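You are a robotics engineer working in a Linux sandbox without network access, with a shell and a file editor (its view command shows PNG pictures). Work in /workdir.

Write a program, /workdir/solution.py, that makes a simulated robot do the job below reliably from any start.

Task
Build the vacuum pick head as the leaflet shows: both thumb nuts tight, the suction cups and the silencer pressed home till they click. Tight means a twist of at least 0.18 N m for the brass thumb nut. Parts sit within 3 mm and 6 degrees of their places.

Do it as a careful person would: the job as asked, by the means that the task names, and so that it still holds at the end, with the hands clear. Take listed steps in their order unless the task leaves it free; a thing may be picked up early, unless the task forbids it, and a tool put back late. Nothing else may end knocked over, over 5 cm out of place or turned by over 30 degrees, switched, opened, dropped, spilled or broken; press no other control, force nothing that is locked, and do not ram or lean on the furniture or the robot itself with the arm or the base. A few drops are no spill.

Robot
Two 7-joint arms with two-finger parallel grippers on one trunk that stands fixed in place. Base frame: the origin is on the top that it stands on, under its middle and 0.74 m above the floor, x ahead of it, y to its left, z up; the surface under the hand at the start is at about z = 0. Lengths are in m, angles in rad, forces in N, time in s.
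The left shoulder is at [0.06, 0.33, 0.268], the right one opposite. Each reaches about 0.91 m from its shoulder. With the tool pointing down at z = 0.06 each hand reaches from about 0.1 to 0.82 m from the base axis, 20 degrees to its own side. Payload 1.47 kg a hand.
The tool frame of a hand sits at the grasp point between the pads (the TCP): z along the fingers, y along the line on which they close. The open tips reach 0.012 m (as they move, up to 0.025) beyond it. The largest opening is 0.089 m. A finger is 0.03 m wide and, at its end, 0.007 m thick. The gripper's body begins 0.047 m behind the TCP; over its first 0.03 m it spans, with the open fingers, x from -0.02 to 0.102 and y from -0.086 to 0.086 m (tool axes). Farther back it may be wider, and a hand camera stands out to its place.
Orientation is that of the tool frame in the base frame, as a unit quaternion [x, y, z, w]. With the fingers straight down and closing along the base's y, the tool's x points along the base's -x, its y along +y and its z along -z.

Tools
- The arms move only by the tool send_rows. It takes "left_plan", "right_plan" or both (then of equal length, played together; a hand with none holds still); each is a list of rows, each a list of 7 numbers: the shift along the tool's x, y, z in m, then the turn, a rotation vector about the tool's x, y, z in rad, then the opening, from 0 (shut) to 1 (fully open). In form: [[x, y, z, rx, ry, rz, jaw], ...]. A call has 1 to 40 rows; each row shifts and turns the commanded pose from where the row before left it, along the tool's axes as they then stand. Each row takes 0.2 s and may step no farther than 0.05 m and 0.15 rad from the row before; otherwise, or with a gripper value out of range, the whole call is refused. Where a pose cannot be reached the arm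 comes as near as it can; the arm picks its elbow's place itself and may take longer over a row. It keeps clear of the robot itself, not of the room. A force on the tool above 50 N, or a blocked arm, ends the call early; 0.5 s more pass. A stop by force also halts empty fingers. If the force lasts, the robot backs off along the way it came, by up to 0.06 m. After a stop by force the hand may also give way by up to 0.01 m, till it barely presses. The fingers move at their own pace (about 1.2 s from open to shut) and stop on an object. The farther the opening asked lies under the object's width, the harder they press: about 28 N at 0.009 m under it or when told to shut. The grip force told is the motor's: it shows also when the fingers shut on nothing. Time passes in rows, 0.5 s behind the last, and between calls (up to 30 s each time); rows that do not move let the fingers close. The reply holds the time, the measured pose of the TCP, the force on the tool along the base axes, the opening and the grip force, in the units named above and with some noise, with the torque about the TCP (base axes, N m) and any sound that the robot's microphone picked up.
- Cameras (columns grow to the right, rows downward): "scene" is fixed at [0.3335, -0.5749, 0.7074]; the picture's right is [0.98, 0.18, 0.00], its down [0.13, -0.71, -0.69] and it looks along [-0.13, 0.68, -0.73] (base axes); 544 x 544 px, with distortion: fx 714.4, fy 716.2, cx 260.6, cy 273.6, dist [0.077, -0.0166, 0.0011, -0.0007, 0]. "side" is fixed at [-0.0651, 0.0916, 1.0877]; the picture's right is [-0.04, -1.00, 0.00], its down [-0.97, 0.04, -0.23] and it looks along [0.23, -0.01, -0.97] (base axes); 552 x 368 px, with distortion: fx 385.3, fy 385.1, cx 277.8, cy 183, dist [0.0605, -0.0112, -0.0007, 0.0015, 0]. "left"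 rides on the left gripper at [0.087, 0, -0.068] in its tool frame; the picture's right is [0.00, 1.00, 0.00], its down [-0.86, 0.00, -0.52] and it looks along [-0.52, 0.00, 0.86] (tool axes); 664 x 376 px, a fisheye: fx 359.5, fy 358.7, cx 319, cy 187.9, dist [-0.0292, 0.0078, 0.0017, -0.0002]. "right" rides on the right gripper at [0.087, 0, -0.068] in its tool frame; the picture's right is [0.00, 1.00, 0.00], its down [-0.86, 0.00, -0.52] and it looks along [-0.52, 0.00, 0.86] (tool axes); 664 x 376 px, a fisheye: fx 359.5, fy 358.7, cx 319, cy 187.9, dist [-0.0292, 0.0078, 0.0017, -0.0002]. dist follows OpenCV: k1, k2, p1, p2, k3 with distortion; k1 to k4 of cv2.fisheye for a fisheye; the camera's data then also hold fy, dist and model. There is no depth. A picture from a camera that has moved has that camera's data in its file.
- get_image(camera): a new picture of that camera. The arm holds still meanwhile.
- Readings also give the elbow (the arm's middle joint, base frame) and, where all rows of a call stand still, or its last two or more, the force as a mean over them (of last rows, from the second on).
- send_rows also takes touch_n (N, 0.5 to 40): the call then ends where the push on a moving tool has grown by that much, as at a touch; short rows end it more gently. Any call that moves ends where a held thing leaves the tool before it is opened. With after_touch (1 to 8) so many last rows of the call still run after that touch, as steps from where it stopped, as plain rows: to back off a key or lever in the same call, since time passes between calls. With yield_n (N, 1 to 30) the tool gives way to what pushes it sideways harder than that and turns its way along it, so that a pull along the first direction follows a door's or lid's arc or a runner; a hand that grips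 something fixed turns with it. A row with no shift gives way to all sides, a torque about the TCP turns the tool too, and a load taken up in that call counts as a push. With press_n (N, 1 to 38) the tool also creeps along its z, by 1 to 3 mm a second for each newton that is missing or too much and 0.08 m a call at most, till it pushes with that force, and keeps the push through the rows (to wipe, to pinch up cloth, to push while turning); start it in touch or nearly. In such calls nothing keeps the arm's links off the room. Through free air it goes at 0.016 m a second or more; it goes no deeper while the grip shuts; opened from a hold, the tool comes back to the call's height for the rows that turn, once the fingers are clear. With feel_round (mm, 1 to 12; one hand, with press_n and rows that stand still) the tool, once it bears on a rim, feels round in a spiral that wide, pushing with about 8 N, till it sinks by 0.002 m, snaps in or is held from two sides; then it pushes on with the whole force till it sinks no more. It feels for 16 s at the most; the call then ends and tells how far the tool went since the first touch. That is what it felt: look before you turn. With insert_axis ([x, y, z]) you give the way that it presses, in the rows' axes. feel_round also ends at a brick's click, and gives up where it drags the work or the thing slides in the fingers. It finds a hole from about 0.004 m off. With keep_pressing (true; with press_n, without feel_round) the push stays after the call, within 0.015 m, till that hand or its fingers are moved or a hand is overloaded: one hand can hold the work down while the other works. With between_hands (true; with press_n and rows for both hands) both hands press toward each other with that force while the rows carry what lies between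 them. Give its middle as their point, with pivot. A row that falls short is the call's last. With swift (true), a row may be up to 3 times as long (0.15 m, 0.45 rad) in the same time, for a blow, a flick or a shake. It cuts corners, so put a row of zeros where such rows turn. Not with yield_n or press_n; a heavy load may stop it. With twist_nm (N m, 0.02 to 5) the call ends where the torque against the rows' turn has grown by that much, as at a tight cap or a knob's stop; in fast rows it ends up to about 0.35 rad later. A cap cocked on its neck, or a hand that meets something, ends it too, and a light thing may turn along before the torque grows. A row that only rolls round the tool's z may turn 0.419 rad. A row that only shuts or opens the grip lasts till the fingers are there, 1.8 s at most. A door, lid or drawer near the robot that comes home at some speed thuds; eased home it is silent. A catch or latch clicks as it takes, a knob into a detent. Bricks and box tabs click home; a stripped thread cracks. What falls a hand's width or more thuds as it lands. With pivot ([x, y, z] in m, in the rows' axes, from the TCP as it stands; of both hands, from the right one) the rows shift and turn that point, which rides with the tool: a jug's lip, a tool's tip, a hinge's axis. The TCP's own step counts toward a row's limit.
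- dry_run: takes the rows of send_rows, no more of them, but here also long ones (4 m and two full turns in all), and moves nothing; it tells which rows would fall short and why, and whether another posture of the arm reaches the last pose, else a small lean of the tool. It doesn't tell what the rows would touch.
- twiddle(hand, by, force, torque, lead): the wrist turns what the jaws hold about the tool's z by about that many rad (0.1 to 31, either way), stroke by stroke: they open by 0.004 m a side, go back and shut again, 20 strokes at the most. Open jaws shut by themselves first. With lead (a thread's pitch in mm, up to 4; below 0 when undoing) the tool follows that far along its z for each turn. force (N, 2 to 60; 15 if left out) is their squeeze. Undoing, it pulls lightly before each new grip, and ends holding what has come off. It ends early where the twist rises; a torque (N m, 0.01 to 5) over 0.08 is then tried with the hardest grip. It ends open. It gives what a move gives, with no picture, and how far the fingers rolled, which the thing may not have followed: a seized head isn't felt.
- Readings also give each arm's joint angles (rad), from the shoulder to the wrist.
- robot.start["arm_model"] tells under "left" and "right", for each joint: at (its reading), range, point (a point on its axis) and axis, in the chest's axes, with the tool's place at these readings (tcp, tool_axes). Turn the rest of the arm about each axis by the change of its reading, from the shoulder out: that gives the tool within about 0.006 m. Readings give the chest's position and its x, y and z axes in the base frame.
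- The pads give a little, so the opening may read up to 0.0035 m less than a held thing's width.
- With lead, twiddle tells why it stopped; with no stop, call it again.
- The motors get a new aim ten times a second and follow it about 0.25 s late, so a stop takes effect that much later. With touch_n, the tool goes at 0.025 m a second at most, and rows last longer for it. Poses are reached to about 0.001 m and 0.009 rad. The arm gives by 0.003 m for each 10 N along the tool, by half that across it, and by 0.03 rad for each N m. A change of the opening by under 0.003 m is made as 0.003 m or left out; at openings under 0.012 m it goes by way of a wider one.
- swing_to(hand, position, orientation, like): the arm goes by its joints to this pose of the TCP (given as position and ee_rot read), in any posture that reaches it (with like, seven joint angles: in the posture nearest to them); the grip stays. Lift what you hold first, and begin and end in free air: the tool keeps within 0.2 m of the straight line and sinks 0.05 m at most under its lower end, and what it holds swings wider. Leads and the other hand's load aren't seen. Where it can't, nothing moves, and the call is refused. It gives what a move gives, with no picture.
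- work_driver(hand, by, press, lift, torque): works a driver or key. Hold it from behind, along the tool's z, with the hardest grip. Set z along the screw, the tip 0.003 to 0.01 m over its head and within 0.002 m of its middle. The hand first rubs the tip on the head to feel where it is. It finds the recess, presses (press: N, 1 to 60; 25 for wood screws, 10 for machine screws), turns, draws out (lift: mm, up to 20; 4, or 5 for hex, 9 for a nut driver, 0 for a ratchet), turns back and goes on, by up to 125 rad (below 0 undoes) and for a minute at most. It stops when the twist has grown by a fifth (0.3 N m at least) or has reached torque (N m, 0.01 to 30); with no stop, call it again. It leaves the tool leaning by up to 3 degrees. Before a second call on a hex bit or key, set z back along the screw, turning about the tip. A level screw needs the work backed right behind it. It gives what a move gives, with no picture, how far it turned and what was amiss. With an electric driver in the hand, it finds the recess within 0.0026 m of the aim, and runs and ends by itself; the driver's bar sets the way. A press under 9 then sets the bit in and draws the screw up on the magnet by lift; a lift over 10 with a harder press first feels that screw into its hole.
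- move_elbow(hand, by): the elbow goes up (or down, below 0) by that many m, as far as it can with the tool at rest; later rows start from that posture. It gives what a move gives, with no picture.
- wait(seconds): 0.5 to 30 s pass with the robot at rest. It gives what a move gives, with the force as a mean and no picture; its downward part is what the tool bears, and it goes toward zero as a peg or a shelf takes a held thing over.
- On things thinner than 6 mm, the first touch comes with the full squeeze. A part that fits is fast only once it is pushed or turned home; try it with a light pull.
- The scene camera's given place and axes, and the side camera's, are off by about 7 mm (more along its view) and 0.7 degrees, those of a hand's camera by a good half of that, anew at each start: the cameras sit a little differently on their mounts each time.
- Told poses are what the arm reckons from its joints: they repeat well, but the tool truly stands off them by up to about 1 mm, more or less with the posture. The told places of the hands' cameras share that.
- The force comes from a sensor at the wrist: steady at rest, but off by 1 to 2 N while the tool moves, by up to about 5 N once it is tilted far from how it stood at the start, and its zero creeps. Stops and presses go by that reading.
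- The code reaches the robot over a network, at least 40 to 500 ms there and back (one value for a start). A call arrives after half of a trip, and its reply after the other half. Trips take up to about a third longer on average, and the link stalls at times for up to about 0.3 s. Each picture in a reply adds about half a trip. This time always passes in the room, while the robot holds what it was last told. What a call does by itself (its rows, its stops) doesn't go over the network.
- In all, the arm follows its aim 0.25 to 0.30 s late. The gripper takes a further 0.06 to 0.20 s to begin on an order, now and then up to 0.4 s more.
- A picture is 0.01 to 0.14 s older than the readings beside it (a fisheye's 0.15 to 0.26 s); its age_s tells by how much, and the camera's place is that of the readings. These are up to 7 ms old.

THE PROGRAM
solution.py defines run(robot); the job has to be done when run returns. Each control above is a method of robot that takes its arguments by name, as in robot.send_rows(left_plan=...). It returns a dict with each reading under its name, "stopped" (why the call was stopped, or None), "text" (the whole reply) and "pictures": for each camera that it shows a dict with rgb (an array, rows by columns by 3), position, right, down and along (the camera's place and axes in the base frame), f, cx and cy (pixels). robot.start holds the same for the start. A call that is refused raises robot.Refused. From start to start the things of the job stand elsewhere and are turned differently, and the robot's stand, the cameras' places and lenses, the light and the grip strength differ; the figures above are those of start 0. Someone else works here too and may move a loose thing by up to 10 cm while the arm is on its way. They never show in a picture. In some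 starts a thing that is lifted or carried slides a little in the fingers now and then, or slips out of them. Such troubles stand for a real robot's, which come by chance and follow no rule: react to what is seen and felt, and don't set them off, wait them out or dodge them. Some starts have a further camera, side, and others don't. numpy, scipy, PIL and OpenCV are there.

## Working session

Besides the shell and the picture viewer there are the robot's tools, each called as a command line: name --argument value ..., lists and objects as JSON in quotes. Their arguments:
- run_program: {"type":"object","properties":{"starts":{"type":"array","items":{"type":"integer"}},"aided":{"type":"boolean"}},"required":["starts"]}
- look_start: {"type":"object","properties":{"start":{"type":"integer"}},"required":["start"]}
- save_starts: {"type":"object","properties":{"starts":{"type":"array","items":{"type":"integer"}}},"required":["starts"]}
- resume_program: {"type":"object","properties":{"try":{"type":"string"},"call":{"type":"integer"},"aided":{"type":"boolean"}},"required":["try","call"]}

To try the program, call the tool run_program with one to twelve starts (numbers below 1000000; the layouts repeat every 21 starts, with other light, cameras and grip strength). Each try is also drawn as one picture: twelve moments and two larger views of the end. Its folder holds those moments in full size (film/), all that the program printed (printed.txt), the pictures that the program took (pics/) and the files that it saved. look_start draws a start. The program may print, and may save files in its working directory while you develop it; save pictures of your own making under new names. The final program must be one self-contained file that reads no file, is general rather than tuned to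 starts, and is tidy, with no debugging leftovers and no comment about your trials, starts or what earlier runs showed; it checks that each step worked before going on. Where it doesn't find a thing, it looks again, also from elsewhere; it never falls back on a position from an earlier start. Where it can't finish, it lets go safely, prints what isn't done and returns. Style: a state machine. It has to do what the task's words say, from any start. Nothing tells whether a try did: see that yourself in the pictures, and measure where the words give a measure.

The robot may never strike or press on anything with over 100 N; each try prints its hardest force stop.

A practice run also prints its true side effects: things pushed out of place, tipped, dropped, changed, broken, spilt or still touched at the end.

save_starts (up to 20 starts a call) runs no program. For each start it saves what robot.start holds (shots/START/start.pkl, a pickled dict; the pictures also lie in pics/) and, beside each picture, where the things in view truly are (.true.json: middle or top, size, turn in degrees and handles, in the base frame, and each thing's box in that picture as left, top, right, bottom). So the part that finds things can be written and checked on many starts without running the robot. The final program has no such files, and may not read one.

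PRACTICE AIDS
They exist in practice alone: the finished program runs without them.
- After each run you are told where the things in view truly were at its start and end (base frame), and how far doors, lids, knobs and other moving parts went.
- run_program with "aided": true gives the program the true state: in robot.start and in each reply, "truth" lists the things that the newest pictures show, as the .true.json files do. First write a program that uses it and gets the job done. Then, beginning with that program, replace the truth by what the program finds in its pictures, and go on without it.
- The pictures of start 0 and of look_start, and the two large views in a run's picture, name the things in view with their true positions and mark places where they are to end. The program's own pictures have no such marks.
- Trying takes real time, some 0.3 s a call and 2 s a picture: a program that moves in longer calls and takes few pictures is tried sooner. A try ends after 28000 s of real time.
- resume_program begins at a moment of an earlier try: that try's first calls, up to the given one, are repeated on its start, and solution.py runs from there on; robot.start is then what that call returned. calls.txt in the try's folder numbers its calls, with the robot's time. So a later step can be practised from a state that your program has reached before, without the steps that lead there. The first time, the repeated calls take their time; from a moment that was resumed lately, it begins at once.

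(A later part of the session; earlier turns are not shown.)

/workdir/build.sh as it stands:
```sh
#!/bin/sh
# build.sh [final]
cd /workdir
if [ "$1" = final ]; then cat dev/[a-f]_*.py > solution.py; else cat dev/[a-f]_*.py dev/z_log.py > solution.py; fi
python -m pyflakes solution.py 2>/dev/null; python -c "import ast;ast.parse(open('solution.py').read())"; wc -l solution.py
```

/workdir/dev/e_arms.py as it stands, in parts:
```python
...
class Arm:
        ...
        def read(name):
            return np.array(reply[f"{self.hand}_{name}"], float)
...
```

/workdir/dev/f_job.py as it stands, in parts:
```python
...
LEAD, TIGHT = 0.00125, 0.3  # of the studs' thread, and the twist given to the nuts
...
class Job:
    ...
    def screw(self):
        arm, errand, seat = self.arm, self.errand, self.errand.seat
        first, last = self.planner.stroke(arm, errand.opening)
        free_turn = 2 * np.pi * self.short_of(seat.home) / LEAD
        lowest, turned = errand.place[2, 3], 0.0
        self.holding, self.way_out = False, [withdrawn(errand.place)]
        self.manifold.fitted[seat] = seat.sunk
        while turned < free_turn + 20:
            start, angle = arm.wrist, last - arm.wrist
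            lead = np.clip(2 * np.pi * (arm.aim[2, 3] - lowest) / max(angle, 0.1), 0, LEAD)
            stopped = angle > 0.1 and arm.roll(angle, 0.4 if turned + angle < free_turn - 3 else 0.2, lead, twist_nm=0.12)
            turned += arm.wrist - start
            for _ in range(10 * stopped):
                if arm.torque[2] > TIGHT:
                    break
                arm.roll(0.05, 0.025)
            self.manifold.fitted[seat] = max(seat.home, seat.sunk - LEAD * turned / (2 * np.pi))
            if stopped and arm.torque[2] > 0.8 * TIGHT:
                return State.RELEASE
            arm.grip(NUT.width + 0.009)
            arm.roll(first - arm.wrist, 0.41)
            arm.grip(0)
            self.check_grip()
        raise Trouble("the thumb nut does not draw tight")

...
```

```bash
cd /workdir; cat dev/d_plan.py; cat tmp/lib.py
```

```text
# ------------------------------------------------------------ planning ways

FIXED_BEADS = np.vstack([POST_BEADS, base_beads("left"), base_beads("right")])
NO_LOAD = np.zeros((0, 4))
ROOMY, HIGH = 0.02, 0.33


def parked(hand):
    return around_base(hand, 0.38, rad(-130), 0.4)


def arm_beads(hand, joints):
    """Spheres that cover an arm and its hand."""
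    tool, links = arm_at(hand, joints)
    return np.vstack([links, place_beads(tool, BODY_BEADS), place_beads(tool, finger_beads(WIDEST / 2))])


class Space:
    """What one arm has to keep clear of: the table, some things and the rest of the robot."""

    def __init__(self, hand, things, other_joints):
        self.hand, self.solids = hand, Solids.of(things)
        robot = np.vstack([FIXED_BEADS, arm_beads(OTHER[hand], other_joints)])
        self.tree, self.radii = cKDTree(robot[:, :3]), np.r_[robot[:, 3], 0]

    def room(self, points, enough):
        """Distance of points from the things and from the rest of the robot."""
        far, index = self.tree.query(points, 2, distance_upper_bound=enough + 0.05)
        return np.minimum(self.solids.distance(points, enough), np.min(far - self.radii[index], axis=-1))

    def gap(self, joints, opening, load=NO_LOAD, low=False):
        """The room to spare for each set of joint angles; with low, the fingers may be at the table."""
        tools, links = arm_at(self.hand, joints)
        groups = [(place_beads(tools, np.vstack([finger_beads(opening), load])), 0.001, 0.004),
                  (place_beads(tools, BODY_BEADS), 0.007, 0.015), (links[:, BEAD_LINK > 2], 0.012, 0.015)]
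        gaps = [np.full(len(tools), ROOMY)]
        for spheres, from_things, from_robot in groups:
            centres, radii = spheres[..., :3], spheres[..., 3]
            enough = radii.max() + from_things + ROOMY
            gaps.append(np.min(self.solids.distance(centres, enough) - radii, axis=1) - from_things)
            far, index = self.tree.query(centres, 2, distance_upper_bound=enough + 0.05)
            gaps.append(np.min(np.min(far - self.radii[index], axis=2) - radii, axis=1) - from_robot)
            if not low or spheres is not groups[0][0]:
                gaps.append(np.min(centres[..., 2] - radii, axis=1) - from_things)
        front = np.concatenate([groups[0][0][:, ::4], groups[1][0], links[:, BEAD_LINK == 6]], axis=1)[:, :, None]
        back = links[:, None, BEAD_LINK < 3]
        apart = np.linalg.norm(front[..., :3] - back[..., :3], axis=-1) - front[..., 3] - back[..., 3]
        return np.min(gaps + [apart.min(axis=(1, 2)) - 0.015], axis=0)

    def free(self, start, end, opening, load, margin):
        """Whether a swing keeps its distance; near its ends it need be no roomier than they are."""
        count = int(np.abs(end - start).max() / 0.06) + 3
        way = np.linspace(start, end, count)
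        gaps = self.gap(way, opening, load)
        steps = np.linalg.norm(np.diff(arm_at(self.hand, way)[0][:, :3, 3], axis=0), axis=1)
        gone = np.r_[0, np.cumsum(steps)]
        needed = np.minimum(gaps[0] + 0.1 * gone, max(gaps[-1], 0) + 0.1 * (gone[-1] - gone))
        return np.all(gaps >= np.minimum(needed, margin) - 0.002)

    def route(self, start, goal, opening, load=NO_LOAD):
        """The quickest chain of swings from joint angles to a tool pose, as joint angles."""
        stops = []
        for tool in (arm_at(self.hand, start)[0], goal):
            outward = np.r_[tool[:2, 3] - base_of(self.hand), 0]
            inward = unit(outward) * np.clip(np.linalg.norm(outward), 0.3, 0.45) - outward
            stops += [shifted(tool, pull * inward + max(rise, 0) * UP)
                      for pull, rise in ((0, 0.07), (1, 0.07), (0, HIGH - tool[2, 3]), (1, HIGH - tool[2, 3]))]
        stops += [around_base(self.hand, 0.33, heading, HIGH) for heading in rad([-100, -50, 0, 45, 85])]
        joints, room = posture(self.hand, np.array([goal] + stops))
        nodes = np.vstack([joints[0], start, joints[1:][room[1:] > 0]])
        for margin in (ROOMY, 0.01, 0.003):
            queue, done = [(0.0, 0.0, [1])], set()
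            while queue:
                _, spent, chain = heapq.heappop(queue)
                last = chain[-1]
                if last in done or (done and not self.free(nodes[chain[-2]], nodes[last], opening, load, margin)):
                    continue
                if last == 0:
                    return [piece for a, b in zip(chain, chain[1:]) for piece in self.pieces(nodes[a], nodes[b])]
                done.add(last)
                for n in set(range(len(nodes))) - done:
                    cost = spent + 1 + np.abs(nodes[n] - nodes[last]).max()
                    heapq.heappush(queue, (cost + np.abs(nodes[n] - nodes[0]).max() + (n > 0), cost, chain + [n]))
        raise Trouble("there is no free way for the arm")

    def pieces(self, start, end):
        """A swing, halved till each piece stays near its straight line."""
        points = arm_at(self.hand, np.linspace(start, end, 13))[0][:, :3, 3]
        bulge = np.linalg.norm(points - np.linspace(points[0], points[-1], 13), axis=1).max()
        if bulge < 0.16 and points[:, 2].min() > min(points[0, 2], points[-1, 2]) - 0.035:
            return [end]
        return self.pieces(start, (start + end) / 2) + self.pieces((start + end) / 2, end)


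# --------------------------------------------------------- planning errands

YAWS = rad(np.arange(0, 360, 15))
HALF_TURNS = about(2, [0, np.pi])
LEANS = rad([0, 15, -15, 30, -30, 45, 60])
RISE, BACK = 0.045, 0.04  # the hand hovers so far above its work, and so far back along the fingers
LIFT = 0.02               # a part leaves and meets the table straight up and down over this height
PLAY = 0.016              # the open fingers stand so much wider than a part
SPOTS = np.dstack(np.mgrid[-0.1:0.62:0.02, -0.84:0.85:0.02, 0:1][:, :, :, 0]).reshape(-1, 3)


def withdrawn(tool, rise=RISE, back=BACK):
    return shifted(tool @ lifted(-back), rise * UP)


def alike(one, other):
    """Whether two tool poses are so near that what was seen from one holds for the other."""
    change = inverse(one) @ other
    return np.linalg.norm(change[:3, 3]) < 0.03 and np.linalg.norm(turn_of(change)) < 0.4


def lowest_corner(tool, width):
    """Height of the lowest corner of fingers that are shut on a width."""
    x, y, z, height = np.moveaxis(tool[..., 2, :], -1, 0)
    return height + tip(width) * z - HALF_FINGER * abs(x) - (width / 2 + 0.007) * abs(y)


def above(tool, kind, level):
    """A tool pose, raised if need be till the fingers that hold a kind are above a level."""
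    return shifted(tool, np.maximum(level - lowest_corner(tool, kind.width), 0)[..., None] * UP)


def grasp(kind, lean, x, level):
    """The tool's pose over a stance, with the fingers' lowest corner at x and at a level."""
    return tool_at((x, 0, level), 0, lean) @ pose((np.copysign(HALF_FINGER, lean), 0, -tip(kind.width)))


def tipping_grasp(kind):
    """The grasp on a lying part with which its far end can be stood on the table."""
    return grasp(kind, rad(60), kind.top / 2 - 0.0165, 0.001)


def centred_grasp(kind, lean, shift, level, waist):
    rise, slope = max(waist - level, 0.002), np.tan(abs(lean)) + 1e-9
    ahead = min(rise / slope, 2 * HALF_FINGER / np.cos(lean) - rise * slope)
    return grasp(kind, lean, shift - np.copysign(1, lean) * (ahead - rise * slope) / 2, level)


def upright_grasp(kind):
    return centred_grasp(kind, 0.0, 0.0, max(kind.levels[0], 0.0), kind.waist)


def grasps(thing):
    """The ways to take a thing, the best first: a cost, an opening and the tool's pose over its stance."""
    kind, quarters = thing.kind, attitude(thing) * thing.kind.round
    levels, waist = ([0.001], kind.width / 2) if quarters == 1 else (kind.levels, kind.waist)
    shifts = [0] if kind.round else [0, 0.028, -0.028]
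    out = [(2 * abs(lean) + 0.4 * n + 15 * abs(shift), centred_grasp(kind, lean, shift, level, waist))
           for lean in LEANS for n, level in enumerate(levels) for shift in shifts]
    if quarters:
        out.append((0.0, resting(kind, quarters) @ inverse(resting(kind, 1)) @ tipping_grasp(kind)))
    return sorted(((cost + toll, kind.width + play, tool) for cost, tool in out
                   for toll, play in ((0, PLAY), (0.6, 0.007))), key=lambda way: way[0])


def spins_of(kind):
    return about(2, YAWS) if kind.round else HALF_TURNS


def frames_at(points, yaws):
    return shifted(np.tile(about(2, yaws), (len(points), 1, 1)), np.repeat(points, len(yaws), axis=0))


def apart(thing, other):
    spheres = place_beads(other.frame, other.beads())
    return np.min(Solids.of([thing]).distance(spheres[:, :3]) - spheres[:, 3])


def spread(frames, costs, count, step):
    """The indices of the cheapest frames that differ from each other."""
    costs, out = np.array(costs, float), []
    while len(out) < count and np.isfinite(costs).any():
        out.append(np.argmin(costs))
        unlike = (frames - frames[out[-1]])[:, :2] * [0.1, 0, 0, 1]
        costs[np.linalg.norm(unlike, axis=(1, 2)) < step] = np.inf
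    return out


@dataclass
class Errand:
    """One part to be taken by one hand to its seat or, with no seat, to a free spot."""
    hand: str
    thing: Thing
    opening: float
    pick: np.ndarray            # the tool's pose as it grips
    hold: np.ndarray            # the part's frame in the tool's
    target: np.ndarray = None   # the part's frame where it is left
    seat: Seat = None
    cost: float = 0.0

    @property
    def place(self):
        return self.target @ inverse(self.hold)


class Planner:
    """Chooses errands and places to look from, by what is known of the table."""

    def __init__(self, world, arm):
        self.world, self.arm = world, arm
        self.failures = []  # hands and tool poses that have let it down
        self.bed = None     # the manifold's frame, once that has been found fit for the work

    def space(self, hand, things):
        walls = [Thing(WALL, flat(easel.middle[0] + np.copysign(0.135, easel.middle[0]), 0))
                 for easel in self.world.of_kind(EASEL)]
        return Space(hand, things + walls, posture(OTHER[hand], parked(OTHER[hand]))[0])

    def toll(self, space, tools, opening, way=((0, 0),), load=NO_LOAD):
        """What it costs to bring the hand to each pose by a way of rises and retreats; inf if it can't."""
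        costs, snug = np.zeros(len(tools)), np.zeros(len(tools))
        for rise, back in way:
            live = np.flatnonzero(np.isfinite(costs))
            joints, room = posture(space.hand, withdrawn(tools[live], rise, back))
            costs[live[room <= 0]] = np.inf
            live, joints, room = live[room > 0], joints[room > 0], room[room > 0]
            if not len(live):
                return costs
            gap = space.gap(joints, opening, load, low=True)
            snug[live] = np.max([snug[live], 1.5 - 375 * gap, 0.3 - 20 * gap, 1 - 8 * room], axis=0)
            costs[live[gap < 0]] = np.inf
        if space.hand == self.arm.hand:
            costs[live] += 0.2 * np.minimum(np.abs(joints - self.arm.joints).max(axis=1) ** 0.5 * 2, 4)
        else:
            costs += 1.5
        for hand, failed in self.failures:
            unlike = np.linalg.norm((tools - failed)[:, :3] * [0.07, 0, 0.07, 1], axis=(1, 2))
            costs += 3.0 * (hand == space.hand) * np.maximum(1 - unlike / 0.06, 0)
        overhang = -self.world.inland(place_beads(tools, BODY_BEADS)).min(axis=1)
        return costs + snug + 20 * np.maximum(overhang, 0)

    def work_toll(self, space, tools, kind, opening, seat=None):
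        """The same for poses in which the fingers take or leave a part, on a seat or elsewhere."""
        costs, live = np.full(len(tools), np.inf), lowest_corner(tools, kind.width) > -0.002
        if seat:
            tools = above(tools, kind, MANIFOLD.top + 0.002)
            live &= lean_of(tools) < (0.06 if kind is NUT else 0.6)
        if live.any():
            way = [(0, 0), (0, BACK / 2), (0, BACK), (RISE if seat else LIFT, 0), (RISE, BACK)]
            costs[live] = self.toll(space, tools[live], opening, way, finger_beads(kind.width))
        return costs

    def picks(self, thing, hand, opening, over):
        """Errands that take a thing in one grasp: the best, or one for each hold that comes of it."""
        spins = HALF_TURNS if attitude(thing) == 1 else spins_of(thing.kind)
        tools = above(stance(thing) @ spins @ over, thing.kind, 0.0006)
        holds = inverse(tools) @ thing.frame
        if (Solids([(thing.kind, holds[0])]).distance(BODY_BEADS[:, :3]) - BODY_BEADS[:, 3]).min() < 0.004:
            return []
        costs = self.work_toll(self.space(hand, self.world.without(thing)), tools, thing.kind, opening)
        return [Errand(hand, thing, opening, tools[n], holds[n], cost=costs[n])
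                for n in np.argsort(costs)[:2 if spins is HALF_TURNS else 1] if np.isfinite(costs[n])]

    def deliver(self, errand, targets, costs, seat=None):
        """An errand completed by the cheapest of some targets; its cost is inf if its hold allows none."""
        if not len(targets):
            return replace(errand, cost=np.inf)
        space = self.space(errand.hand, self.world.without(errand.thing))
        costs = costs + self.work_toll(space, targets @ inverse(errand.hold), errand.thing.kind, errand.opening, seat)
        return replace(errand, target=targets[np.argmin(costs)], seat=seat, cost=errand.cost + costs.min())

    def errand(self, thing, offer, seat=None):
        """The cheapest errand that brings a thing to a target that is on offer for its hand, or None."""
        best, limit, offer = None, np.inf, functools.cache(offer)
        for cost, opening, over in grasps(thing):
            for hand in sorted(HANDS, key=lambda hand: hand != self.arm.hand):
                least = cost + (0.5 if hand == self.arm.hand else 3.0)
                for pick in self.picks(thing, hand, opening, over) if least < limit else []:
                    if cost + pick.cost + np.min(offer(hand)[1], initial=np.inf) < limit:
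                        errand = self.deliver(replace(pick, cost=cost + pick.cost), *offer(hand), seat)
                        if errand.cost < limit:
                            best, limit = errand, errand.cost
        return best

    def ease(self, hand, points):
        """How freely an upright hand works at some points of the table, from 0 (not at all) to 1."""
        space = self.space(hand, self.world.of_kind(EASEL))
        radius = np.linalg.norm(points[..., :2] - base_of(hand), axis=-1)
        room = np.minimum(*(space.room(points * [1, 1, 0] + z * UP, 0.13) for z in (0.12, 0.22)))
        return np.clip(np.min([(radius - .21) / .06, (.71 - radius) / .1, (room - .05) / .08], axis=0), 0, 1)

    def clearance(self, kind, frames, things):
        """The free room round a kind in each of some frames on the table."""
        half = kind.half_length - kind.width / 2
        points = carry(frames, beads((-half, 0, 0.008), (half, 0, 0.008), 0, 0.035)[:, :3])
        room = np.minimum(self.space(HANDS[0], things).room(points, 0.08), self.world.inland(points) - 0.02)
        return room.min(axis=-1) - kind.width / 2

    def free_targets(self, thing, hand, bed):
        """Frames with costs where a hand may leave a part, handy for its seat on a manifold in the frame bed."""
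        kind, others, spins = thing.kind, self.world.without(thing), spins_of(thing.kind)
        place = carry(bed, (next((seat.x for seat in SEATS if seat.kind is kind), 0), 0, 0))
        wanted = {taker: self.ease(taker, place) + 0.001 for taker in HANDS}
        worth = self.ease(hand, SPOTS) * np.max([self.ease(taker, SPOTS) * wanted[taker] for taker in HANDS], axis=0)
        yaws = YAWS[:1 if kind.round else 12]
        frames, worth = frames_at(SPOTS[worth > 0], yaws), np.repeat(worth[worth > 0], len(yaws))
        room = self.clearance(kind, frames, others + [Thing(MANIFOLD, bed)] * (kind is not MANIFOLD))
        costs = (np.where(room > 0.006, 40 * np.maximum(0.04 - room, 0), np.inf) - np.log(worth)
                 + 2 * np.linalg.norm(frames[:, :3, 3] - thing.middle, axis=1))
        chosen = spread(frames, costs, 7, 0.07)
        frames, costs = (frames[chosen, None] @ spins).reshape(-1, 4, 4), np.repeat(costs[chosen], len(spins))

        def onward(over):
            return np.array([self.work_toll(self.space(taker, others), frames @ over, kind, kind.width + PLAY)
                             for taker in HANDS])

        taking = onward(upright_grasp(kind)) - np.log([[wanted[taker]] for taker in HANDS])
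        upright = costs + np.repeat(taking.reshape(2, -1, len(spins)).min(axis=(0, 2)), len(spins))
        if aslant(thing):
            return frames @ inverse(stance(thing)) @ thing.frame, upright
        if not attitude(thing):
            return frames, upright
        lying = costs + 4 + onward(HALF_TURNS[1] @ tipping_grasp(kind)).min(axis=0)
        return (np.vstack([frames @ resting(kind, quarters) for quarters in range(attitude(thing) + 1)]),
                np.concatenate([upright, lying, costs + 14][:attitude(thing) + 1]))

    def put_aside(self, thing, bed):
        """An errand that takes a part to a free spot, or else makes room round it; None if there is none."""
        near = sorted(self.world.loose(thing), key=lambda other: apart(thing, other))
        for part in self.riders(thing) or [thing] + [other for other in near if apart(thing, other) < 0.05]:
            errand = not self.riders(part) and self.errand(part, lambda hand: self.free_targets(part, hand, bed))
            if errand:
                return errand
        return None

    def riders(self, thing):
        return [other for other in self.world.loose(thing)
                if other.middle[2] > thing.middle[2] + 0.004 and apart(thing, other) < 0.002]

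    def beds(self, manifold, seats):
        """Frames in which the manifold could be worked on, the best first; its present one may be among them."""
        loose = self.world.loose(manifold)
        fixed = self.world.without(manifold, *loose)
        frames = frames_at(SPOTS[np.max([self.ease(hand, SPOTS) for hand in HANDS], axis=0) > 0], YAWS)
        room = self.clearance(MANIFOLD, frames, fixed)
        frames, room = np.vstack([manifold.frame[None], frames[room > 0.008]]), np.r_[1, room[room > 0.008]]
        eases = {x: np.array([self.ease(hand, carry(frames, (x, 0, 0))) for hand in HANDS])
                 for x in {0.0} | {seat.x for seat in seats}}

        def handling(thing, x):
            radii = np.linalg.norm(thing.middle[:2] - [base_of(hand) for hand in HANDS], axis=1)
            handed_over = 4.0 * (abs(radii - 0.46) > 0.28)[:, None]
            return np.min(np.where(eases[x] > 0, 1.5 * (1 - eases[x]), np.inf) + handed_over, axis=0)

        costs = 4 + handling(manifold, 0.0) + 2 * np.linalg.norm(frames[:, :3, 3] - manifold.middle, axis=1)
        costs += 60 * np.maximum(0.035 - room, 0)
        for thing in loose:
            spheres = place_beads(thing.frame, thing.beads())[::3 if thing.kind is GASKET else 1]
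            local = np.abs((spheres[:, :3] - frames[:, None, :3, 3]) @ frames[:, :3, :2]) - [.137, .024]
            room = np.min(np.linalg.norm(np.maximum(local, 0), axis=-1) - spheres[:, 3], axis=1)
            costs += np.where(room < 0.012, 4.5, 50 * np.maximum(0.035 - room, 0))
        costs[0] = 0
        for seat in seats:
            parts = self.world.of_kind(seat.kind) or [manifold]
            costs += handling(parts[SEATS.index(seat) % len(parts)], seat.x)
        return (frames[n] for n in spread(frames, costs, 16, 0.05) if self.workable(frames[n], seats, fixed))

    def workable(self, frame, seats, things):
        """Whether some hand can put a part on each of these seats of a manifold in this frame."""
        for seat in seats:
            built = Thing(MANIFOLD, frame, fitted={done: done.home for done in SEATS[:SEATS.index(seat)]})
            tools, opening = frame @ seat.place @ spins_of(seat.kind) @ upright_grasp(seat.kind), seat.kind.width + PLAY
            if all(np.isinf(self.work_toll(self.space(hand, things + [built]), tools, seat.kind, opening, seat).min())
                   for hand in HANDS):
                return False
        return True

    def bedding(self, manifold, seats):
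        """The next errand toward a good place for the manifold, or None if it lies in one."""
        if self.bed is not None and np.abs(self.bed - manifold.frame).max() < 0.03:
            return None
        beds = []
        for frame in self.beds(manifold, seats):
            beds.append(frame)
            if np.array_equal(frame, manifold.frame):
                self.bed = frame
                return None
            in_way = [thing for thing in self.world.loose(manifold) if apart(Thing(MANIFOLD, frame), thing) < 0.012]
            in_way += self.riders(manifold)
            errand = (self.put_aside(in_way[0], frame) if in_way
                      else self.errand(manifold, lambda hand: (frame[None], 0.0)))
            if errand:
                return errand
        errand = beds and self.put_aside(manifold, beds[0])
        if not errand:
            raise Trouble("there is no way to bring the manifold to a place fit for the work")
        return errand

    def toward(self, seat, manifold):
        """The next errand toward filling a seat, or toward finishing the part that is on it."""
        def to_seat(part):
            return self.errand(part, lambda hand: (manifold.frame @ seat.place @ spins_of(seat.kind), 0.0), seat)

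        parts = sorted(self.world.of_kind(seat.kind), key=lambda part: distance(part.frame, self.arm.tool))
        errands = []
        if seat in manifold.fitted:
            height, parts = manifold.fitted.pop(seat), []
            errands = [to_seat(Thing(seat.kind, manifold.frame @ lifted(height, seat.x), fresh=manifold.fresh))]
            manifold.fitted[seat] = height
        for part in [] if self.riders(manifold) else parts:
            if not (attitude(part) or aslant(part) or self.riders(part)):
                errands.append(to_seat(part))
                if errands[-1] and errands[-1].hand == self.arm.hand and errands[-1].cost < 4:
                    break
        if any(errands):
            return min(filter(None, errands), key=lambda errand: errand.cost)
        for part in self.riders(manifold) or parts:
            errand = self.put_aside(part, manifold.frame)
            if errand:
                return errand
        self.bed = None
        raise Trouble(f"there is no way to bring a {seat.kind.name} to its seat")

    def renewed(self, errand, manifold):
        """An errand whose part is in the hand, with its target checked or chosen anew."""
        errand, seat, options = replace(errand, cost=0.0), errand.seat, []
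        if seat and manifold and not self.riders(manifold):
            options = [self.deliver(errand, manifold.frame @ seat.place @ spins_of(seat.kind), 0.0, seat)]
        elif not seat and errand.target is not None:
            spot = stance(Thing(errand.thing.kind, errand.target))
            if self.clearance(errand.thing.kind, spot, self.world.things) > 0.003:
                options = [self.deliver(errand, errand.target[None], 0.0)]
        if not options or np.isinf(options[0].cost):
            bed = manifold.frame if manifold else errand.thing.frame
            options = [self.deliver(errand, *self.free_targets(errand.thing, errand.hand, bed))]
        if np.isinf(options[0].cost):
            raise Trouble(f"there is no place to leave the {errand.thing.kind.name}")
        return options[0]

    def lookout(self, errand):
        """The pose from which to look at a target: to one side of it if the part would hide it."""
        hover = withdrawn(errand.place)
        if errand.thing.kind.round:
            return hover
        tools = hover @ pose([(0, 0.076, 0), (0, -0.076, 0), (0, 0, 0)])
        load = place_beads(errand.hold, errand.thing.beads())
        space = self.space(errand.hand, self.world.things)
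        return tools[np.argmin(self.toll(space, tools, errand.thing.kind.width, load=load) + [0, 0, 10])]

    def vantage(self, point, distance):
        """A hand and a tool pose from which its camera has a clear view of a point; None if there is none."""
        tools = np.vstack([tool_at(point, YAWS, lean) @ lifted(-distance) for lean in rad([0, 20, -20, 40])])
        eyes, costs = carry(tools, MOUNT[:3, 3]), []
        for hand in HANDS:
            space = self.space(hand, self.world.things)
            hidden = space.room(np.linspace(eyes, 0.8 * point + 0.2 * eyes, 8), 0.02).min(axis=0) < 0.005
            costs.append(self.toll(space, tools, WIDEST) + np.where(hidden, np.inf, 2 * lean_of(tools)))
        hand, best = np.unravel_index(np.argmin(costs), np.shape(costs))
        return (HANDS[hand], tools[best]) if np.isfinite(costs[hand][best]) else None

    def leads(self, kind):
        """Points at which a missing kind may be found, each with the distance to look from."""
        world = self.world
        centre = world.lost_at.get(kind, self.arm.tool[:3, 3])
        points = SPOTS[(world.inland(SPOTS) > 0.01) & (self.space(self.arm.hand, world.of_kind(EASEL)).room(SPOTS, 0.02) > 0.01)]
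        points = points[np.argsort(np.linalg.norm(points - centre, axis=1))][::3] + 0.01 * UP
        suspects = [thing for thing in world.loose() if kind.round and thing.kind.round and thing.seen_from > 0.3]
        suspects.sort(key=lambda thing: (thing.kind.colour != kind.colour, -thing.seen_from))
        return ([(centre, 0.2)] * (kind in world.lost_at) + [(thing.middle, 0.11) for thing in suspects]
                + [(point, far) for far in (0.26, 0.15) for point in points])

    def stroke(self, arm, opening):
        """The wrist's angles between which the hand can roll where it stands."""
        angles = np.arange(-2.8, 2.81, 0.1)
        joints = np.c_[np.tile(arm.joints[:6], (len(angles), 1)), SIDE[arm.hand] * angles]
        blocked = angles[self.space(arm.hand, self.world.things).gap(joints, opening) < 0.001]
        return (min(arm.wrist, max(blocked[blocked < arm.wrist], default=-2.9) + 0.1),
                max(arm.wrist, min(blocked[blocked > arm.wrist], default=2.9) - 0.1))
import pickle,sys,time,glob,os
sys.path.insert(0,'/workdir/tmp');from mont import mont
exec(''.join(open(f).read() for f in sorted(glob.glob('/workdir/dev/[a-f]_*.py'))))
def tool_read(d,h): return pose(d[h+'_position'],Rotation.from_quat(d[h+'_ee_rot']).as_rotvec())
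def rbeads(d,h):
    o=OTHER[h];T,b=arm_at(o,d[o+'_joint angles']);own=arm_at(h,d[h+'_joint angles'])[1][BEAD_LINK<3]
    return np.vstack([POST_BEADS,base_beads('left'),base_beads('right'),b,own,place_beads(T,BODY_BEADS)])
def view_of(l,mounts=None,cols=None):
    h=l['cam'];d=l['read'];v=View(l['pic'],tool_read(d,h),d[h+'_opening'],rbeads(d,h),MOUNT if mounts is None else mounts[h],cols[h] if cols else table_colour([l['pic']]));v.hand=h;v.raw=l['pic']['rgb'];return v
def survey_log(s): return pickle.load(open(glob.glob(f'/workdir/runs/0[01][09]_start{s}/log.pkl')[0],'rb'))
def colours_of(L): return {h:table_colour([l['pic'] for l in L if l['cam']==h]) for h in HANDS if any(l['cam']==h for l in L)}
PAL={'table':(0,90,0),'blue':(255,80,0),'gold':(0,220,255),'red':(0,0,255),'pale':(255,255,255),'dark':(120,0,120)}
def classes(v):
    im=np.full(v.raw.shape,60,np.uint8)
    for c in PAL: im[v.masks[c]>0]=PAL[c]
    im[np.isfinite(v.cover)]//=2
    return im
def draw(v,members,im=None,K=1,col=(255,0,255)):
    if im is None: im=cv2.resize(v.raw[...,::-1],None,fx=K,fy=K,interpolation=cv2.INTER_CUBIC)
    for kind,F in members:
        p,n,c=v.outline(kind,F);ok=v.shows(p,Solids([]))
        for u in v.project(p[ok]) if ok.any() else []: cv2.circle(im,tuple(np.round((u+.5)*K-.5).astype(int)),K//2,col,-1)
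    return im
NAMES={'vacuum manifold':MANIFOLD,'sintered filter':FILTER,'hard gasket':GASKET,'cup plate':PLATE,'brass thumb nut':NUT,'suction cup':CUP,'plug-in silencer':SILENCER,'peg board':BOARD,'plate rest':REST,'pick head leaflet':EASEL}
def truth_of(L):
    T={}
    for l in L:
        for t in l['truth'] or []:
            if t['name'] in NAMES: T[(t['name'],tuple(np.round(t['centre'][:2],2)))]=t
    return list(T.values())
def compare(things,T,tol=.004):
    out=[];left=list(things);errs=[]
    for t in T:
        k=NAMES[t['name']];c=np.array(t['centre'])
        mid=lambda x:carry(x.frame,(0,0,t['size'][2]/2 if not k.round else k.top/2))
        cand=[x for x in left if x.kind is k and np.linalg.norm(mid(x)-c)<.03]
        if not cand: out.append(f"MISS {k.name}{c.tolist()}");continue
        x=min(cand,key=lambda x:np.linalg.norm(mid(x)-c));left.remove(x);e=mid(x)-c;errs.append((k,e))
        per=360 if k in(MANIFOLD,EASEL) else 180
        dy=0 if k.round else (np.degrees(yaw_of(x.frame))-t['yaw']+per/2)%per-per/2
        dt=np.degrees(np.arccos(np.clip(x.frame[2,2],-1,1)))-t['tilt']
        if np.linalg.norm(e)>tol or abs(dy)>2 or abs(dt)>5: out.append(f"{k.name} e{(e*1e3).round().astype(int).tolist()} y{dy:.0f} t{dt:.0f}/{t['tilt']}")
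    out+=[f"EXTRA {x.kind.name}{x.middle.round(3).tolist()}" for x in left]
    return out,errs
```

```bash
cd /workdir; python - <<'E'
p='dev/f_job.py';s=open(p).read()
s=s.replace("if arm.torque[2] > TIGHT:\n","if arm.torque[2] > TIGHT or arm.wrist > last + 0.1:\n")
open(p,'w').write(s)
E
./build.sh
```

```text
1976 solution.py
```

run_program --starts '[10,0,16,11,8]' --aided true

```text
start 10: the program ran to its end; ended at 751 s after 401 calls; force stops 0; side effects: none; picture: runs/011_start10/film.png
truly, at the start (base frame, m): sintered filter middle [0.205, 0.29, 0.007], turned 122.0 degrees; hard gasket middle [0.225, -0.584, 0.016], turned 91.0 degrees; cup plate middle [0.389, -0.561, 0.01], turned -78.0 degrees; brass thumb nut middle [0.289, -0.047, 0.008], turned 111.0 degrees; brass thumb nut middle [0.284, 0.062, 0.008], turned -112.0 degrees; suction cup middle [0.151, -0.197, 0.012], turned 169.0 degrees; suction cup middle [0.219, 0.103, 0.012], turned 7.0 degrees; suction cup middle [0.391, -0.172, 0.012], turned -4.0 degrees; suction cup middle [0.05, 0.124, 0.012], turned 39.0 degrees; suction cup middle [0.309, 0.145, 0.012], turned -96.0 degrees; plug-in silencer middle [0.061, 0.052, 0.02], turned -180.0 degrees; vacuum manifold middle [0.24, -0.235, 0.024], turned 90.0 degrees; peg board middle [0.15, 0.075, 0.011], turned 90.0 degrees
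truly, at the end (base frame, m): sintered filter middle [0.309, -0.243, 0.021], turned -60.0 degrees; hard gasket middle [0.31, -0.242, 0.026], turned 120.0 degrees; cup plate middle [0.31, -0.243, 0.038], turned -59.0 degrees; brass thumb nut middle [0.359, -0.326, 0.044], turned 2.0 degrees; brass thumb nut middle [0.261, -0.159, 0.044], turned -121.0 degrees; suction cup middle [0.335, -0.286, 0.052], turned 167.0 degrees; suction cup middle [0.31, -0.243, 0.052], turned -40.0 degrees; suction cup middle [0.322, -0.264, 0.052], turned -5.0 degrees; suction cup middle [0.284, -0.2, 0.052], turned -20.0 degrees; suction cup middle [0.297, -0.221, 0.052], turned -98.0 degrees; plug-in silencer middle [0.236, -0.117, 0.035], turned 166.0 degrees
[124 p13] CARRY: the manifold does not show clearly
[129 p14] CARRY: the manifold does not show clearly
[134 p15] CARRY: the manifold does not show clearly
[139 p16] CARRY: the manifold does not show clearly
[706 p50] RELEASE: a move was stopped
[714 p51] GRASP: the fingers met something above the silencer
The pick head is built.
clock 750.8 pictures 55 cpu 41

start 0: the program ran to its end; ended at 451 s after 270 calls; force stops 0; side effects: none; picture: runs/011_start0/film.png
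truly, at the start (base frame, m): sintered filter middle [0.086, 0.188, 0.007], turned 98.0 degrees; hard gasket middle [0.146, 0.509, 0.016], turned -104.0 degrees; cup plate middle [0.284, 0.415, 0.017], turned 62.0 degrees; brass thumb nut middle [0.329, -0.019, 0.008], turned -9.0 degrees; brass thumb nut middle [0.071, 0.05, 0.008], turned 70.0 degrees; suction cup middle [0.009, 0.226, 0.012], turned 172.0 degrees; suction cup middle [0.343, -0.138, 0.012], turned 131.0 degrees; suction cup middle [0.281, 0.267, 0.012], turned 166.0 degrees; suction cup middle [0.159, -0.252, 0.012], turned 103.0 degrees; suction cup middle [0.091, 0.023, 0.007], turned 29.0 degrees; plug-in silencer middle [0.079, -0.158, 0.02], turned -20.0 degrees; pick head leaflet middle [0.482, 0.109, 0.133], turned -94.0 degrees; peg board middle [0.25, -0.075, 0.011], turned -90.0 degrees; plate rest middle [0.19, 0.498, 0.007], turned -104.0 degrees; vacuum manifold middle [0.16, 0.235, 0.024], turned -90.0 degrees
truly, at the end (base frame, m): sintered filter middle [0.254, 0.15, 0.021], turned -149.0 degrees; hard gasket middle [0.255, 0.15, 0.026], turned -149.0 degrees; cup plate middle [0.254, 0.15, 0.038], turned 31.0 degrees; brass thumb nut middle [0.338, 0.199, 0.044], turned -30.0 degrees; brass thumb nut middle [0.071, 0.05, 0.008], turned 70.0 degrees; suction cup middle [0.009, 0.226, 0.012], turned 172.0 degrees; suction cup middle [0.343, -0.138, 0.012], turned 131.0 degrees; suction cup middle [0.281, 0.267, 0.012], turned 166.0 degrees; suction cup middle [0.159, -0.252, 0.012], turned 103.0 degrees; suction cup middle [0.091, 0.023, 0.007], turned 29.0 degrees; plug-in silencer middle [0.079, -0.158, 0.02], turned -20.0 degrees
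[60 p8] CHOOSE: the manifold does not show clearly
[71 p10] CHOOSE: the manifold does not show clearly
[351 p28] RELEASE: the thumb nut does not show in its place
[387 p35] CHOOSE: there is no way to bring a thumb nut to its seat
[391 p36] CHOOSE: there is no way to bring a thumb nut to its seat
[396 p37] CHOOSE: there is no way to bring a thumb nut to its seat
[400 p38] CHOOSE: there is no way to bring a thumb nut to its seat
[404 p39] CHOOSE: there is no way to bring a thumb nut to its seat
[408 p40] CHOOSE: there is no way to bring a thumb nut to its seat
[413 p41] CHOOSE: there is no way to bring a thumb nut to its seat
[417 p42] CHOOSE: there is no way to bring a thumb nut to its seat
[421 p43] CHOOSE: there is no way to bring a thumb nut to its seat
[426 p44] CHOOSE: there is no way to bring a thumb nut to its seat
[430 p45] CHOOSE: there is no way to bring a thumb nut to its seat
[434 p46] CHOOSE: there is no way to bring a thumb nut to its seat
[439 p47] CHOOSE: there is no way to bring a thumb nut to its seat
[443 p48] CHOOSE: there is no way to bring a thumb nut to its seat
Not done: thumb nut 1 tight, thumb nut 2 tight, suction cup 1 clicked home, suction cup 2 clicked home, suction cup 3 clicked home, suction cup 4 clicked home, suction cup 5 clicked home, silencer clicked home
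clock 450.8 pictures 49 cpu 73

start 16: the program ran to its end; ended at 67 s after 39 calls; force stops 0; side effects: none; picture: runs/011_start16/film.png
truly, at the start (base frame, m): sintered filter middle [0.121, -0.716, 0.007], turned 48.0 degrees; hard gasket middle [0.129, 0.064, 0.016], turned -97.0 degrees; cup plate middle [0.238, 0.085, 0.024], turned 86.0 degrees; brass thumb nut middle [0.059, -0.246, 0.008], turned -69.0 degrees; brass thumb nut middle [0.117, -0.562, 0.008], turned 72.0 degrees; suction cup middle [0.114, -0.25, 0.012], turned -13.0 degrees; suction cup middle [0.211, -0.717, 0.012], turned 39.0 degrees; suction cup middle [0.229, -0.716, 0.012], turned 97.0 degrees; suction cup middle [0.336, -0.683, 0.012], turned -23.0 degrees; suction cup middle [0.043, -0.647, 0.012], turned -44.0 degrees; plug-in silencer middle [0.058, -0.496, 0.02], turned -152.0 degrees; pick head leaflet middle [0.429, -0.135, 0.133], turned -103.0 degrees; plate rest middle [0.173, 0.059, 0.007], turned -97.0 degrees; peg board middle [0.243, -0.547, 0.011], turned -98.0 degrees
truly, at the end (base frame, m): sintered filter middle [0.121, -0.716, 0.007], turned 48.0 degrees; hard gasket middle [0.129, 0.064, 0.016], turned -97.0 degrees; cup plate middle [0.238, 0.085, 0.024], turned 86.0 degrees; brass thumb nut middle [0.059, -0.246, 0.008], turned -69.0 degrees; brass thumb nut middle [0.117, -0.562, 0.008], turned 72.0 degrees; suction cup middle [0.114, -0.25, 0.012], turned -13.0 degrees; suction cup middle [0.211, -0.717, 0.012], turned 39.0 degrees; suction cup middle [0.229, -0.716, 0.012], turned 97.0 degrees; suction cup middle [0.336, -0.683, 0.012], turned -23.0 degrees; suction cup middle [0.043, -0.647, 0.012], turned -44.0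 degrees; plug-in silencer middle [0.058, -0.496, 0.02], turned -152.0 degrees; vacuum manifold middle [0.16, -0.265, 0.024], turned -90.0 degrees; pick head leaflet middle [0.429, -0.135, 0.133], turned -103.0 degrees; plate rest middle [0.173, 0.059, 0.007], turned -97.0 degrees; peg board middle [0.243, -0.547, 0.011], turned -98.0 degrees
Traceback (most recent call last):
  File "solution.py", line 1755, in search
    self.look()
    ~~~~~~~~~^^
  File "solution.py", line 1958, in look2
    look(); log[-1]['after']=snap()
    ~~~~^^
  File "solution.py", line 1662, in look
    self.world.look(self.view, [errand.thing] * self.holding)
                                ^^^^^^^^^^^^
AttributeError: 'NoneType' object has no attribute 'thing'

clock 66.3 pictures 9 cpu 9

start 11: the program ran to its end; ended at 707 s after 451 calls; force stops 0; side effects: none; picture: runs/011_start11/film.png
truly, at the start (base frame, m): sintered filter middle [0.028, 0.161, 0.007], turned -107.0 degrees; hard gasket middle [0.039, 0.569, 0.016], turned -80.0 degrees; cup plate middle [0.145, 0.562, 0.024], turned 88.0 degrees; brass thumb nut middle [0.079, 0.053, 0.008], turned -105.0 degrees; brass thumb nut middle [0.308, 0.106, 0.008], turned -174.0 degrees; suction cup middle [0.077, 0.051, 0.028], turned -140.0 degrees; suction cup middle [0.083, -0.047, 0.012], turned 33.0 degrees; suction cup middle [0.301, -0.084, 0.012], turned 148.0 degrees; suction cup middle [0.223, -0.005, 0.028], turned 72.0 degrees; suction cup middle [0.346, 0.06, 0.012], turned 155.0 degrees; plug-in silencer middle [0.165, -0.17, 0.02], turned -126.0 degrees; pick head leaflet middle [0.507, 0.345, 0.133], turned -103.0 degrees; peg board middle [0.23, -0.11, 0.011], turned -90.0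 degrees; vacuum manifold middle [0.16, 0.235, 0.024], turned -90.0 degrees
truly, at the end (base frame, m): sintered filter middle [0.352, -0.118, 0.021], turned -122.0 degrees; hard gasket middle [0.352, -0.117, 0.026], turned -122.0 degrees; cup plate middle [0.351, -0.117, 0.038], turned 58.0 degrees; brass thumb nut middle [0.403, -0.035, 0.044], turned -84.0 degrees; brass thumb nut middle [0.3, -0.199, 0.044], turned 139.0 degrees; suction cup middle [0.365, -0.096, 0.052], turned 170.0 degrees; suction cup middle [0.378, -0.075, 0.052], turned -14.0 degrees; suction cup middle [0.338, -0.138, 0.052], turned 145.0 degrees; suction cup middle [0.351, -0.117, 0.052], turned 41.0 degrees; suction cup middle [0.325, -0.159, 0.052], turned 94.0 degrees; plug-in silencer middle [0.429, 0.007, 0.035], turned -39.0 degrees
[120 p12] CARRY: the manifold does not show clearly
[237 p22] CARRY: the manifold does not show clearly
[639 p50] CARRY: the manifold does not show clearly
[644 p51] CARRY: the manifold does not show clearly
[661 p52] RELEASE: a move was stopped
[665 p53] GRASP: a move was stopped
[667 p53] RECOVER: a move was stopped
[672 p54] GRASP: a move was stopped
[674 p54] RECOVER: a move was stopped
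[678 p55] GRASP: a move was stopped
[681 p55] RECOVER: a move was stopped
[685 p56] GRASP: a move was stopped
[687 p56] RECOVER: a move was stopped
[692 p57] GRASP: a move was stopped
[694 p57] RECOVER: a move was stopped
[698 p58] GRASP: a move was stopped
[701 p58] RECOVER: a move was stopped
Not done: silencer clicked home
clock 707.3 pictures 59 cpu 42

start 8: the program ran to its end; ended at 790 s after 457 calls; force stops 0; side effects: none; picture: runs/011_start8/film.png
truly, at the start (base frame, m): sintered filter middle [0.076, -0.07, 0.007], turned -86.0 degrees; hard gasket middle [0.157, 0.56, 0.016], turned -113.0 degrees; cup plate middle [0.24, 0.525, 0.024], turned -113.0 degrees; brass thumb nut middle [0.081, -0.178, 0.008], turned 162.0 degrees; brass thumb nut middle [0.071, 0.048, 0.008], turned 129.0 degrees; suction cup middle [0.032, -0.067, 0.012], turned -2.0 degrees; suction cup middle [0.185, -0.043, 0.012], turned 41.0 degrees; suction cup middle [0.279, 0.129, 0.012], turned -56.0 degrees; suction cup middle [0.254, -0.272, 0.012], turned -178.0 degrees; suction cup middle [0.303, -0.189, 0.012], turned 70.0 degrees; plug-in silencer middle [0.12, -0.068, 0.02], turned -75.0 degrees; pick head leaflet middle [0.486, 0.135, 0.133], turned -97.0 degrees; vacuum manifold middle [0.16, 0.234, 0.024], turned -90.0 degrees; plate rest middle [0.199, 0.542, 0.007], turned -113.0 degrees; peg board middle [0.25, -0.075, 0.011], turned -90.0 degrees
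truly, at the end (base frame, m): sintered filter middle [0.253, 0.185, 0.021], turned 26.0 degrees; hard gasket middle [0.254, 0.186, 0.026], turned -154.0 degrees; cup plate middle [0.253, 0.187, 0.038], turned -154.0 degrees; brass thumb nut middle [0.34, 0.229, 0.044], turned -116.0 degrees; brass thumb nut middle [0.088, 0.01, 0.008], turned -91.0 degrees; suction cup middle [0.032, -0.067, 0.012], turned -2.0 degrees; suction cup middle [0.185, -0.043, 0.012], turned 41.0 degrees; suction cup middle [0.279, 0.129, 0.012], turned -56.0 degrees; suction cup middle [0.254, -0.272, 0.012], turned -178.0 degrees; suction cup middle [0.303, -0.189, 0.012], turned 70.0 degrees; plug-in silencer middle [0.12, -0.068, 0.02], turned -75.0 degrees
[60 p8] CHOOSE: the manifold does not show clearly
[71 p10] CHOOSE: the manifold does not show clearly
[364 p28] GRASP: a move was stopped
[443 p44] SEARCH: swing_to was refused: it found no way there; nothing moved
[604 p70] CHOOSE: the thumb nut does not show clearly
[614 p72] CHOOSE: the thumb nut does not show clearly
[628 p74] CHOOSE: the thumb nut does not show clearly
[641 p76] CHOOSE: the thumb nut does not show clearly
[669 p78] CHOOSE: the thumb nut does not show clearly
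[680 p80] CHOOSE: the thumb nut does not show clearly
[695 p82] CHOOSE: the thumb nut does not show clearly
[709 p84] CHOOSE: the thumb nut does not show clearly
[723 p86] CHOOSE: the thumb nut does not show clearly
[739 p88] CHOOSE: the thumb nut does not show clearly
[750 p90] CHOOSE: the thumb nut does not show clearly
[761 p92] CHOOSE: the thumb nut does not show clearly
[778 p94] CHOOSE: the thumb nut does not show clearly
Not done: thumb nut 2 tight, suction cup 1 clicked home, suction cup 2 clicked home, suction cup 3 clicked home, suction cup 4 clicked home, suction cup 5 clicked home, silencer clicked home
clock 790.4 pictures 95 cpu 141
```

```bash
cd /workdir
ls runs/011_start10; grep -n "" runs/011_start10/trace.txt | sed -n '1,4p' | cut -c1-200; awk '$1>680' runs/011_start10/trace.txt | cut -c1-260
```

```text
calls.txt
film
film.png
log.pkl
pics
printed.txt
solution.py
trace.txt
1:    0.0 SURVEY
2:    1.1    send_rows l 2  [0.4361 0.1539 0.3298] [-0.1, 0.2, 0.0] [-0.03, -0.01, 0.0] 0.0888 [0.7, -0.2, -0.2, 2.0, -0.1, 1.4, -2.7]  
3:    2.6    send_rows r 3  [0.4193 -0.1962 0.3300] [0.1, -0.3, -0.2] [0.04, 0.03, -0.01] 0.0888 [1.4, -0.5, -0.8, 2.1, -0.4, 1.5, -2.4]  
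4:    5.5    swing_to l 0  [0.3022 0.6475 0.3656] [0.1, -0.2, 0.0] [0.04, 0.01, 0.0] 0.0888 [-0.8, -0.3, -0.1, 1.9, -0.0, 1.5, -1.3]  
  680.2    swing_to r 0  [0.0660 0.0651 0.1282] [1.0, 0.3, -1.0] [-0.05, 0.18, -0.04] 0.0312 [1.3, 0.1, 0.2, 2.2, 0.1, 1.1, 0.4]  
  681.5   picture 49
  681.5 CHOOSE
  681.5   errand right silencer att 0 -> silencer clicked home cost 1.2 open 0.031 lean -15 [0.0617 0.0554 0.0441] [0.2369 -0.1152 0.0158] cpu 0.1
  681.5 GRASP
  684.5    send_rows r 4  [0.0643 0.0597 0.0633] [0.6, -0.4, -0.7] [0.06, 0.11, -0.05] 0.0312 [1.3, 0.2, 0.2, 2.3, 0.1, 0.9, 0.4]  
  686.5    send_rows r 6 {'touch_n': 4} [0.0615 0.0553 0.0448] [0.2, 0.1, -1.1] [-0.05, 0.06, -0.03] 0.0312 [1.3, 0.2, 0.2, 2.3, 0.1, 0.8, 0.4]  
  688.2    send_rows r 1  [0.0616 0.0554 0.0449] [0.2, 0.1, -1.2] [-0.05, 0.06, -0.02] 0.0156 [1.3, 0.2, 0.2, 2.3, 0.1, 0.8, 0.4]  
  690.1    send_rows r 4  [0.0670 0.0641 0.1289] [0.6, 0.1, -1.6] [-0.04, 0.13, -0.04] 0.0156 [1.3, 0.1, 0.2, 2.2, 0.1, 1.1, 0.4]  
  690.1 CARRY
  691.7    swing_to r 0  [0.2468 -0.1057 0.1445] [0.3, 0.0, -1.2] [-0.03, 0.09, -0.03] 0.0156 [0.9, -0.3, 0.0, 2.5, 0.0, 1.1, 0.1]  
  693.0   picture 50
  693.0 INSERT
  696.3    send_rows r 5  [0.2388 -0.1135 0.0723] [0.5, 0.4, -1.3] [-0.08, 0.11, -0.01] 0.0156 [0.9, -0.1, 0.0, 2.7, 0.0, 0.9, 0.1]  
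  698.9    send_rows r 7 {'touch_n': 3} [0.2390 -0.1132 0.0609] [0.2, 0.0, -0.7] [-0.04, 0.08, -0.02] 0.0156 [0.9, -0.1, 0.0, 2.7, 0.0, 0.8, 0.1] stopped in row 7 (right hand): the force on the tool changed by as much as was asked; the commanded pose now l 
  698.9 PRESS
  702.2    send_rows r 12 {'press_n': 26} [0.2394 -0.1133 0.0596] [-4.4, -7.8, 25.9] [-0.25, 0.31, -0.02] 0.0156 [0.8, -0.1, 0.0, 2.7, 0.0, 0.8, 0.1]  {'heard': 'snap'}
  702.2 RELEASE
  704.1    send_rows r 1  [0.2393 -0.1135 0.0596] [0.1, 0.2, -1.0] [-0.05, 0.06, -0.01] 0.0312 [0.8, -0.1, 0.0, 2.7, 0.0, 0.8, 0.1]  
  705.8    send_rows r 4  [0.2453 -0.1068 0.1352] [0.1, 0.2, -0.7] [-0.04, 0.04, 0.0] 0.0312 [0.8, -0.3, 0.0, 2.6, 0.0, 1.1, 0.1]  
  705.8 TROUBLE RELEASE a move was stopped
  705.8 RECOVER
  708.5   picture 51
  708.5 CHOOSE
  708.5   errand right silencer att 0 -> silencer clicked home cost 0.7 open 0.031 lean -0 [0.2359 -0.1164 0.0566] [0.2359 -0.1164 0.0155] cpu 0.1
  708.5 GRASP
  712.2    send_rows r 6  [0.2350 -0.1167 0.0687] [0.3, 0.1, -0.3] [-0.01, 0.06, -0.01] 0.0312 [0.8, -0.4, 0.1, 2.9, 0.1, 0.6, 0.3]  
  714.3    send_rows r 5 {'touch_n': 4} [0.2351 -0.1166 0.0494] [0.4, -0.4, 0.1] [0.04, 0.09, -0.01] 0.0312 [0.8, -0.3, 0.1, 2.9, 0.1, 0.5, 0.3] stopped in row 5 (right hand): the force on the tool changed by as much as was asked; the commanded pose now l 
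  714.3 TROUBLE GRASP the fingers met something above the silencer
  714.3 RECOVER
  717.5    send_rows r 4  [0.2354 -0.1166 0.1419] [0.5, -0.6, -0.2] [0.09, 0.11, -0.01] 0.0312 [0.8, -0.6, 0.1, 2.8, 0.1, 0.9, 0.3]  
  718.9   picture 52
  718.9 CHOOSE
  718.9   errand right silencer att 0 -> silencer clicked home cost 1.1 open 0.031 lean 0 [0.2356 -0.1156 0.0568] [0.2356 -0.1156 0.0158] cpu 0.3
  718.9 APPROACH
  722.0    swing_to r 0  [0.2358 -0.1154 0.1416] [0.5, 0.3, 0.0] [-0.03, 0.08, -0.01] 0.0312 [0.9, -0.6, 0.0, 2.8, 0.0, 0.9, -0.7]  
  723.4   picture 53
  723.4 CHOOSE
  723.4   errand right silencer att 0 -> silencer clicked home cost 0.4 open 0.031 lean 0 [0.2368 -0.1157 0.0573] [0.2368 -0.1157 0.0162] cpu 0.1
  723.4 GRASP
  726.4    send_rows r 4  [0.2372 -0.1159 0.0774] [0.2, 0.3, -0.2] [-0.04, 0.04, 0.0] 0.0312 [0.9, -0.4, 0.0, 2.9, 0.0, 0.6, -0.7]  
  728.2    send_rows r 5 {'touch_n': 4} [0.2366 -0.1160 0.0570] [0.4, 0.3, -0.2] [-0.03, 0.08, -0.01] 0.0312 [0.9, -0.3, 0.0, 2.9, 0.0, 0.5, -0.7]  
  729.9    send_rows r 1  [0.2368 -0.1160 0.0571] [1.3, -0.2, 0.0] [0.04, 0.05, -0.02] 0.0156 [0.9, -0.3, 0.0, 2.9, 0.0, 0.5, -0.7]  
  729.9 INSERT
  729.9 PRESS
  733.2    send_rows r 12 {'press_n': 26} [0.2370 -0.1159 0.0571] [-6.2, -8.9, 26.7] [-0.2, 0.28, -0.03] 0.0156 [0.9, -0.3, 0.0, 2.9, 0.0, 0.5, -0.7]  
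  736.5    send_rows r 12 {'press_n': 34} [0.2372 -0.1145 0.0527] [-9.2, -8.5, 33.7] [-0.24, 0.3, -0.04] 0.0156 [0.9, -0.3, 0.0, 2.9, 0.0, 0.5, -0.7]  
  737.7    send_rows r 10 {'touch_n': 4} [0.2366 -0.1148 0.0527] [0.0, -0.2, 0.2] [-0.01, 0.03, 0.0] 0.0156 [0.9, -0.3, 0.0, 2.9, 0.0, 0.5, -0.7] stopped in row 2 (right hand): the force on the tool changed by as much as was asked; the commanded pose now l 
  737.7 RELEASE
  739.6    send_rows r 1  [0.2369 -0.1157 0.0526] [0.3, 0.1, -0.6] [0.0, 0.07, 0.0] 0.0312 [0.9, -0.3, 0.0, 2.9, 0.0, 0.5, -0.7]  
  741.3    send_rows r 4  [0.2364 -0.1158 0.1379] [0.2, -0.1, -0.6] [0.03, 0.05, -0.02] 0.0312 [0.9, -0.6, 0.0, 2.8, 0.0, 0.9, -0.7]  
  742.6   picture 54
  742.6 CHOOSE
  742.6 FINISH
  747.2    swing_to r 0  [0.3292 -0.5529 0.2698] [0.6, -0.1, -0.1] [0.02, 0.11, -0.01] 0.0312 [-0.7, -0.4, -0.0, 2.3, -0.0, 1.2, -0.3]  
  750.8    swing_to r 0  [-0.1836 -0.6212 0.4003] [0.2, 0.1, -0.1] [0.0, 0.04, 0.0] 0.0312 [-2.2, -0.3, -0.1, 1.9, -0.0, 1.6, 0.0]  
```

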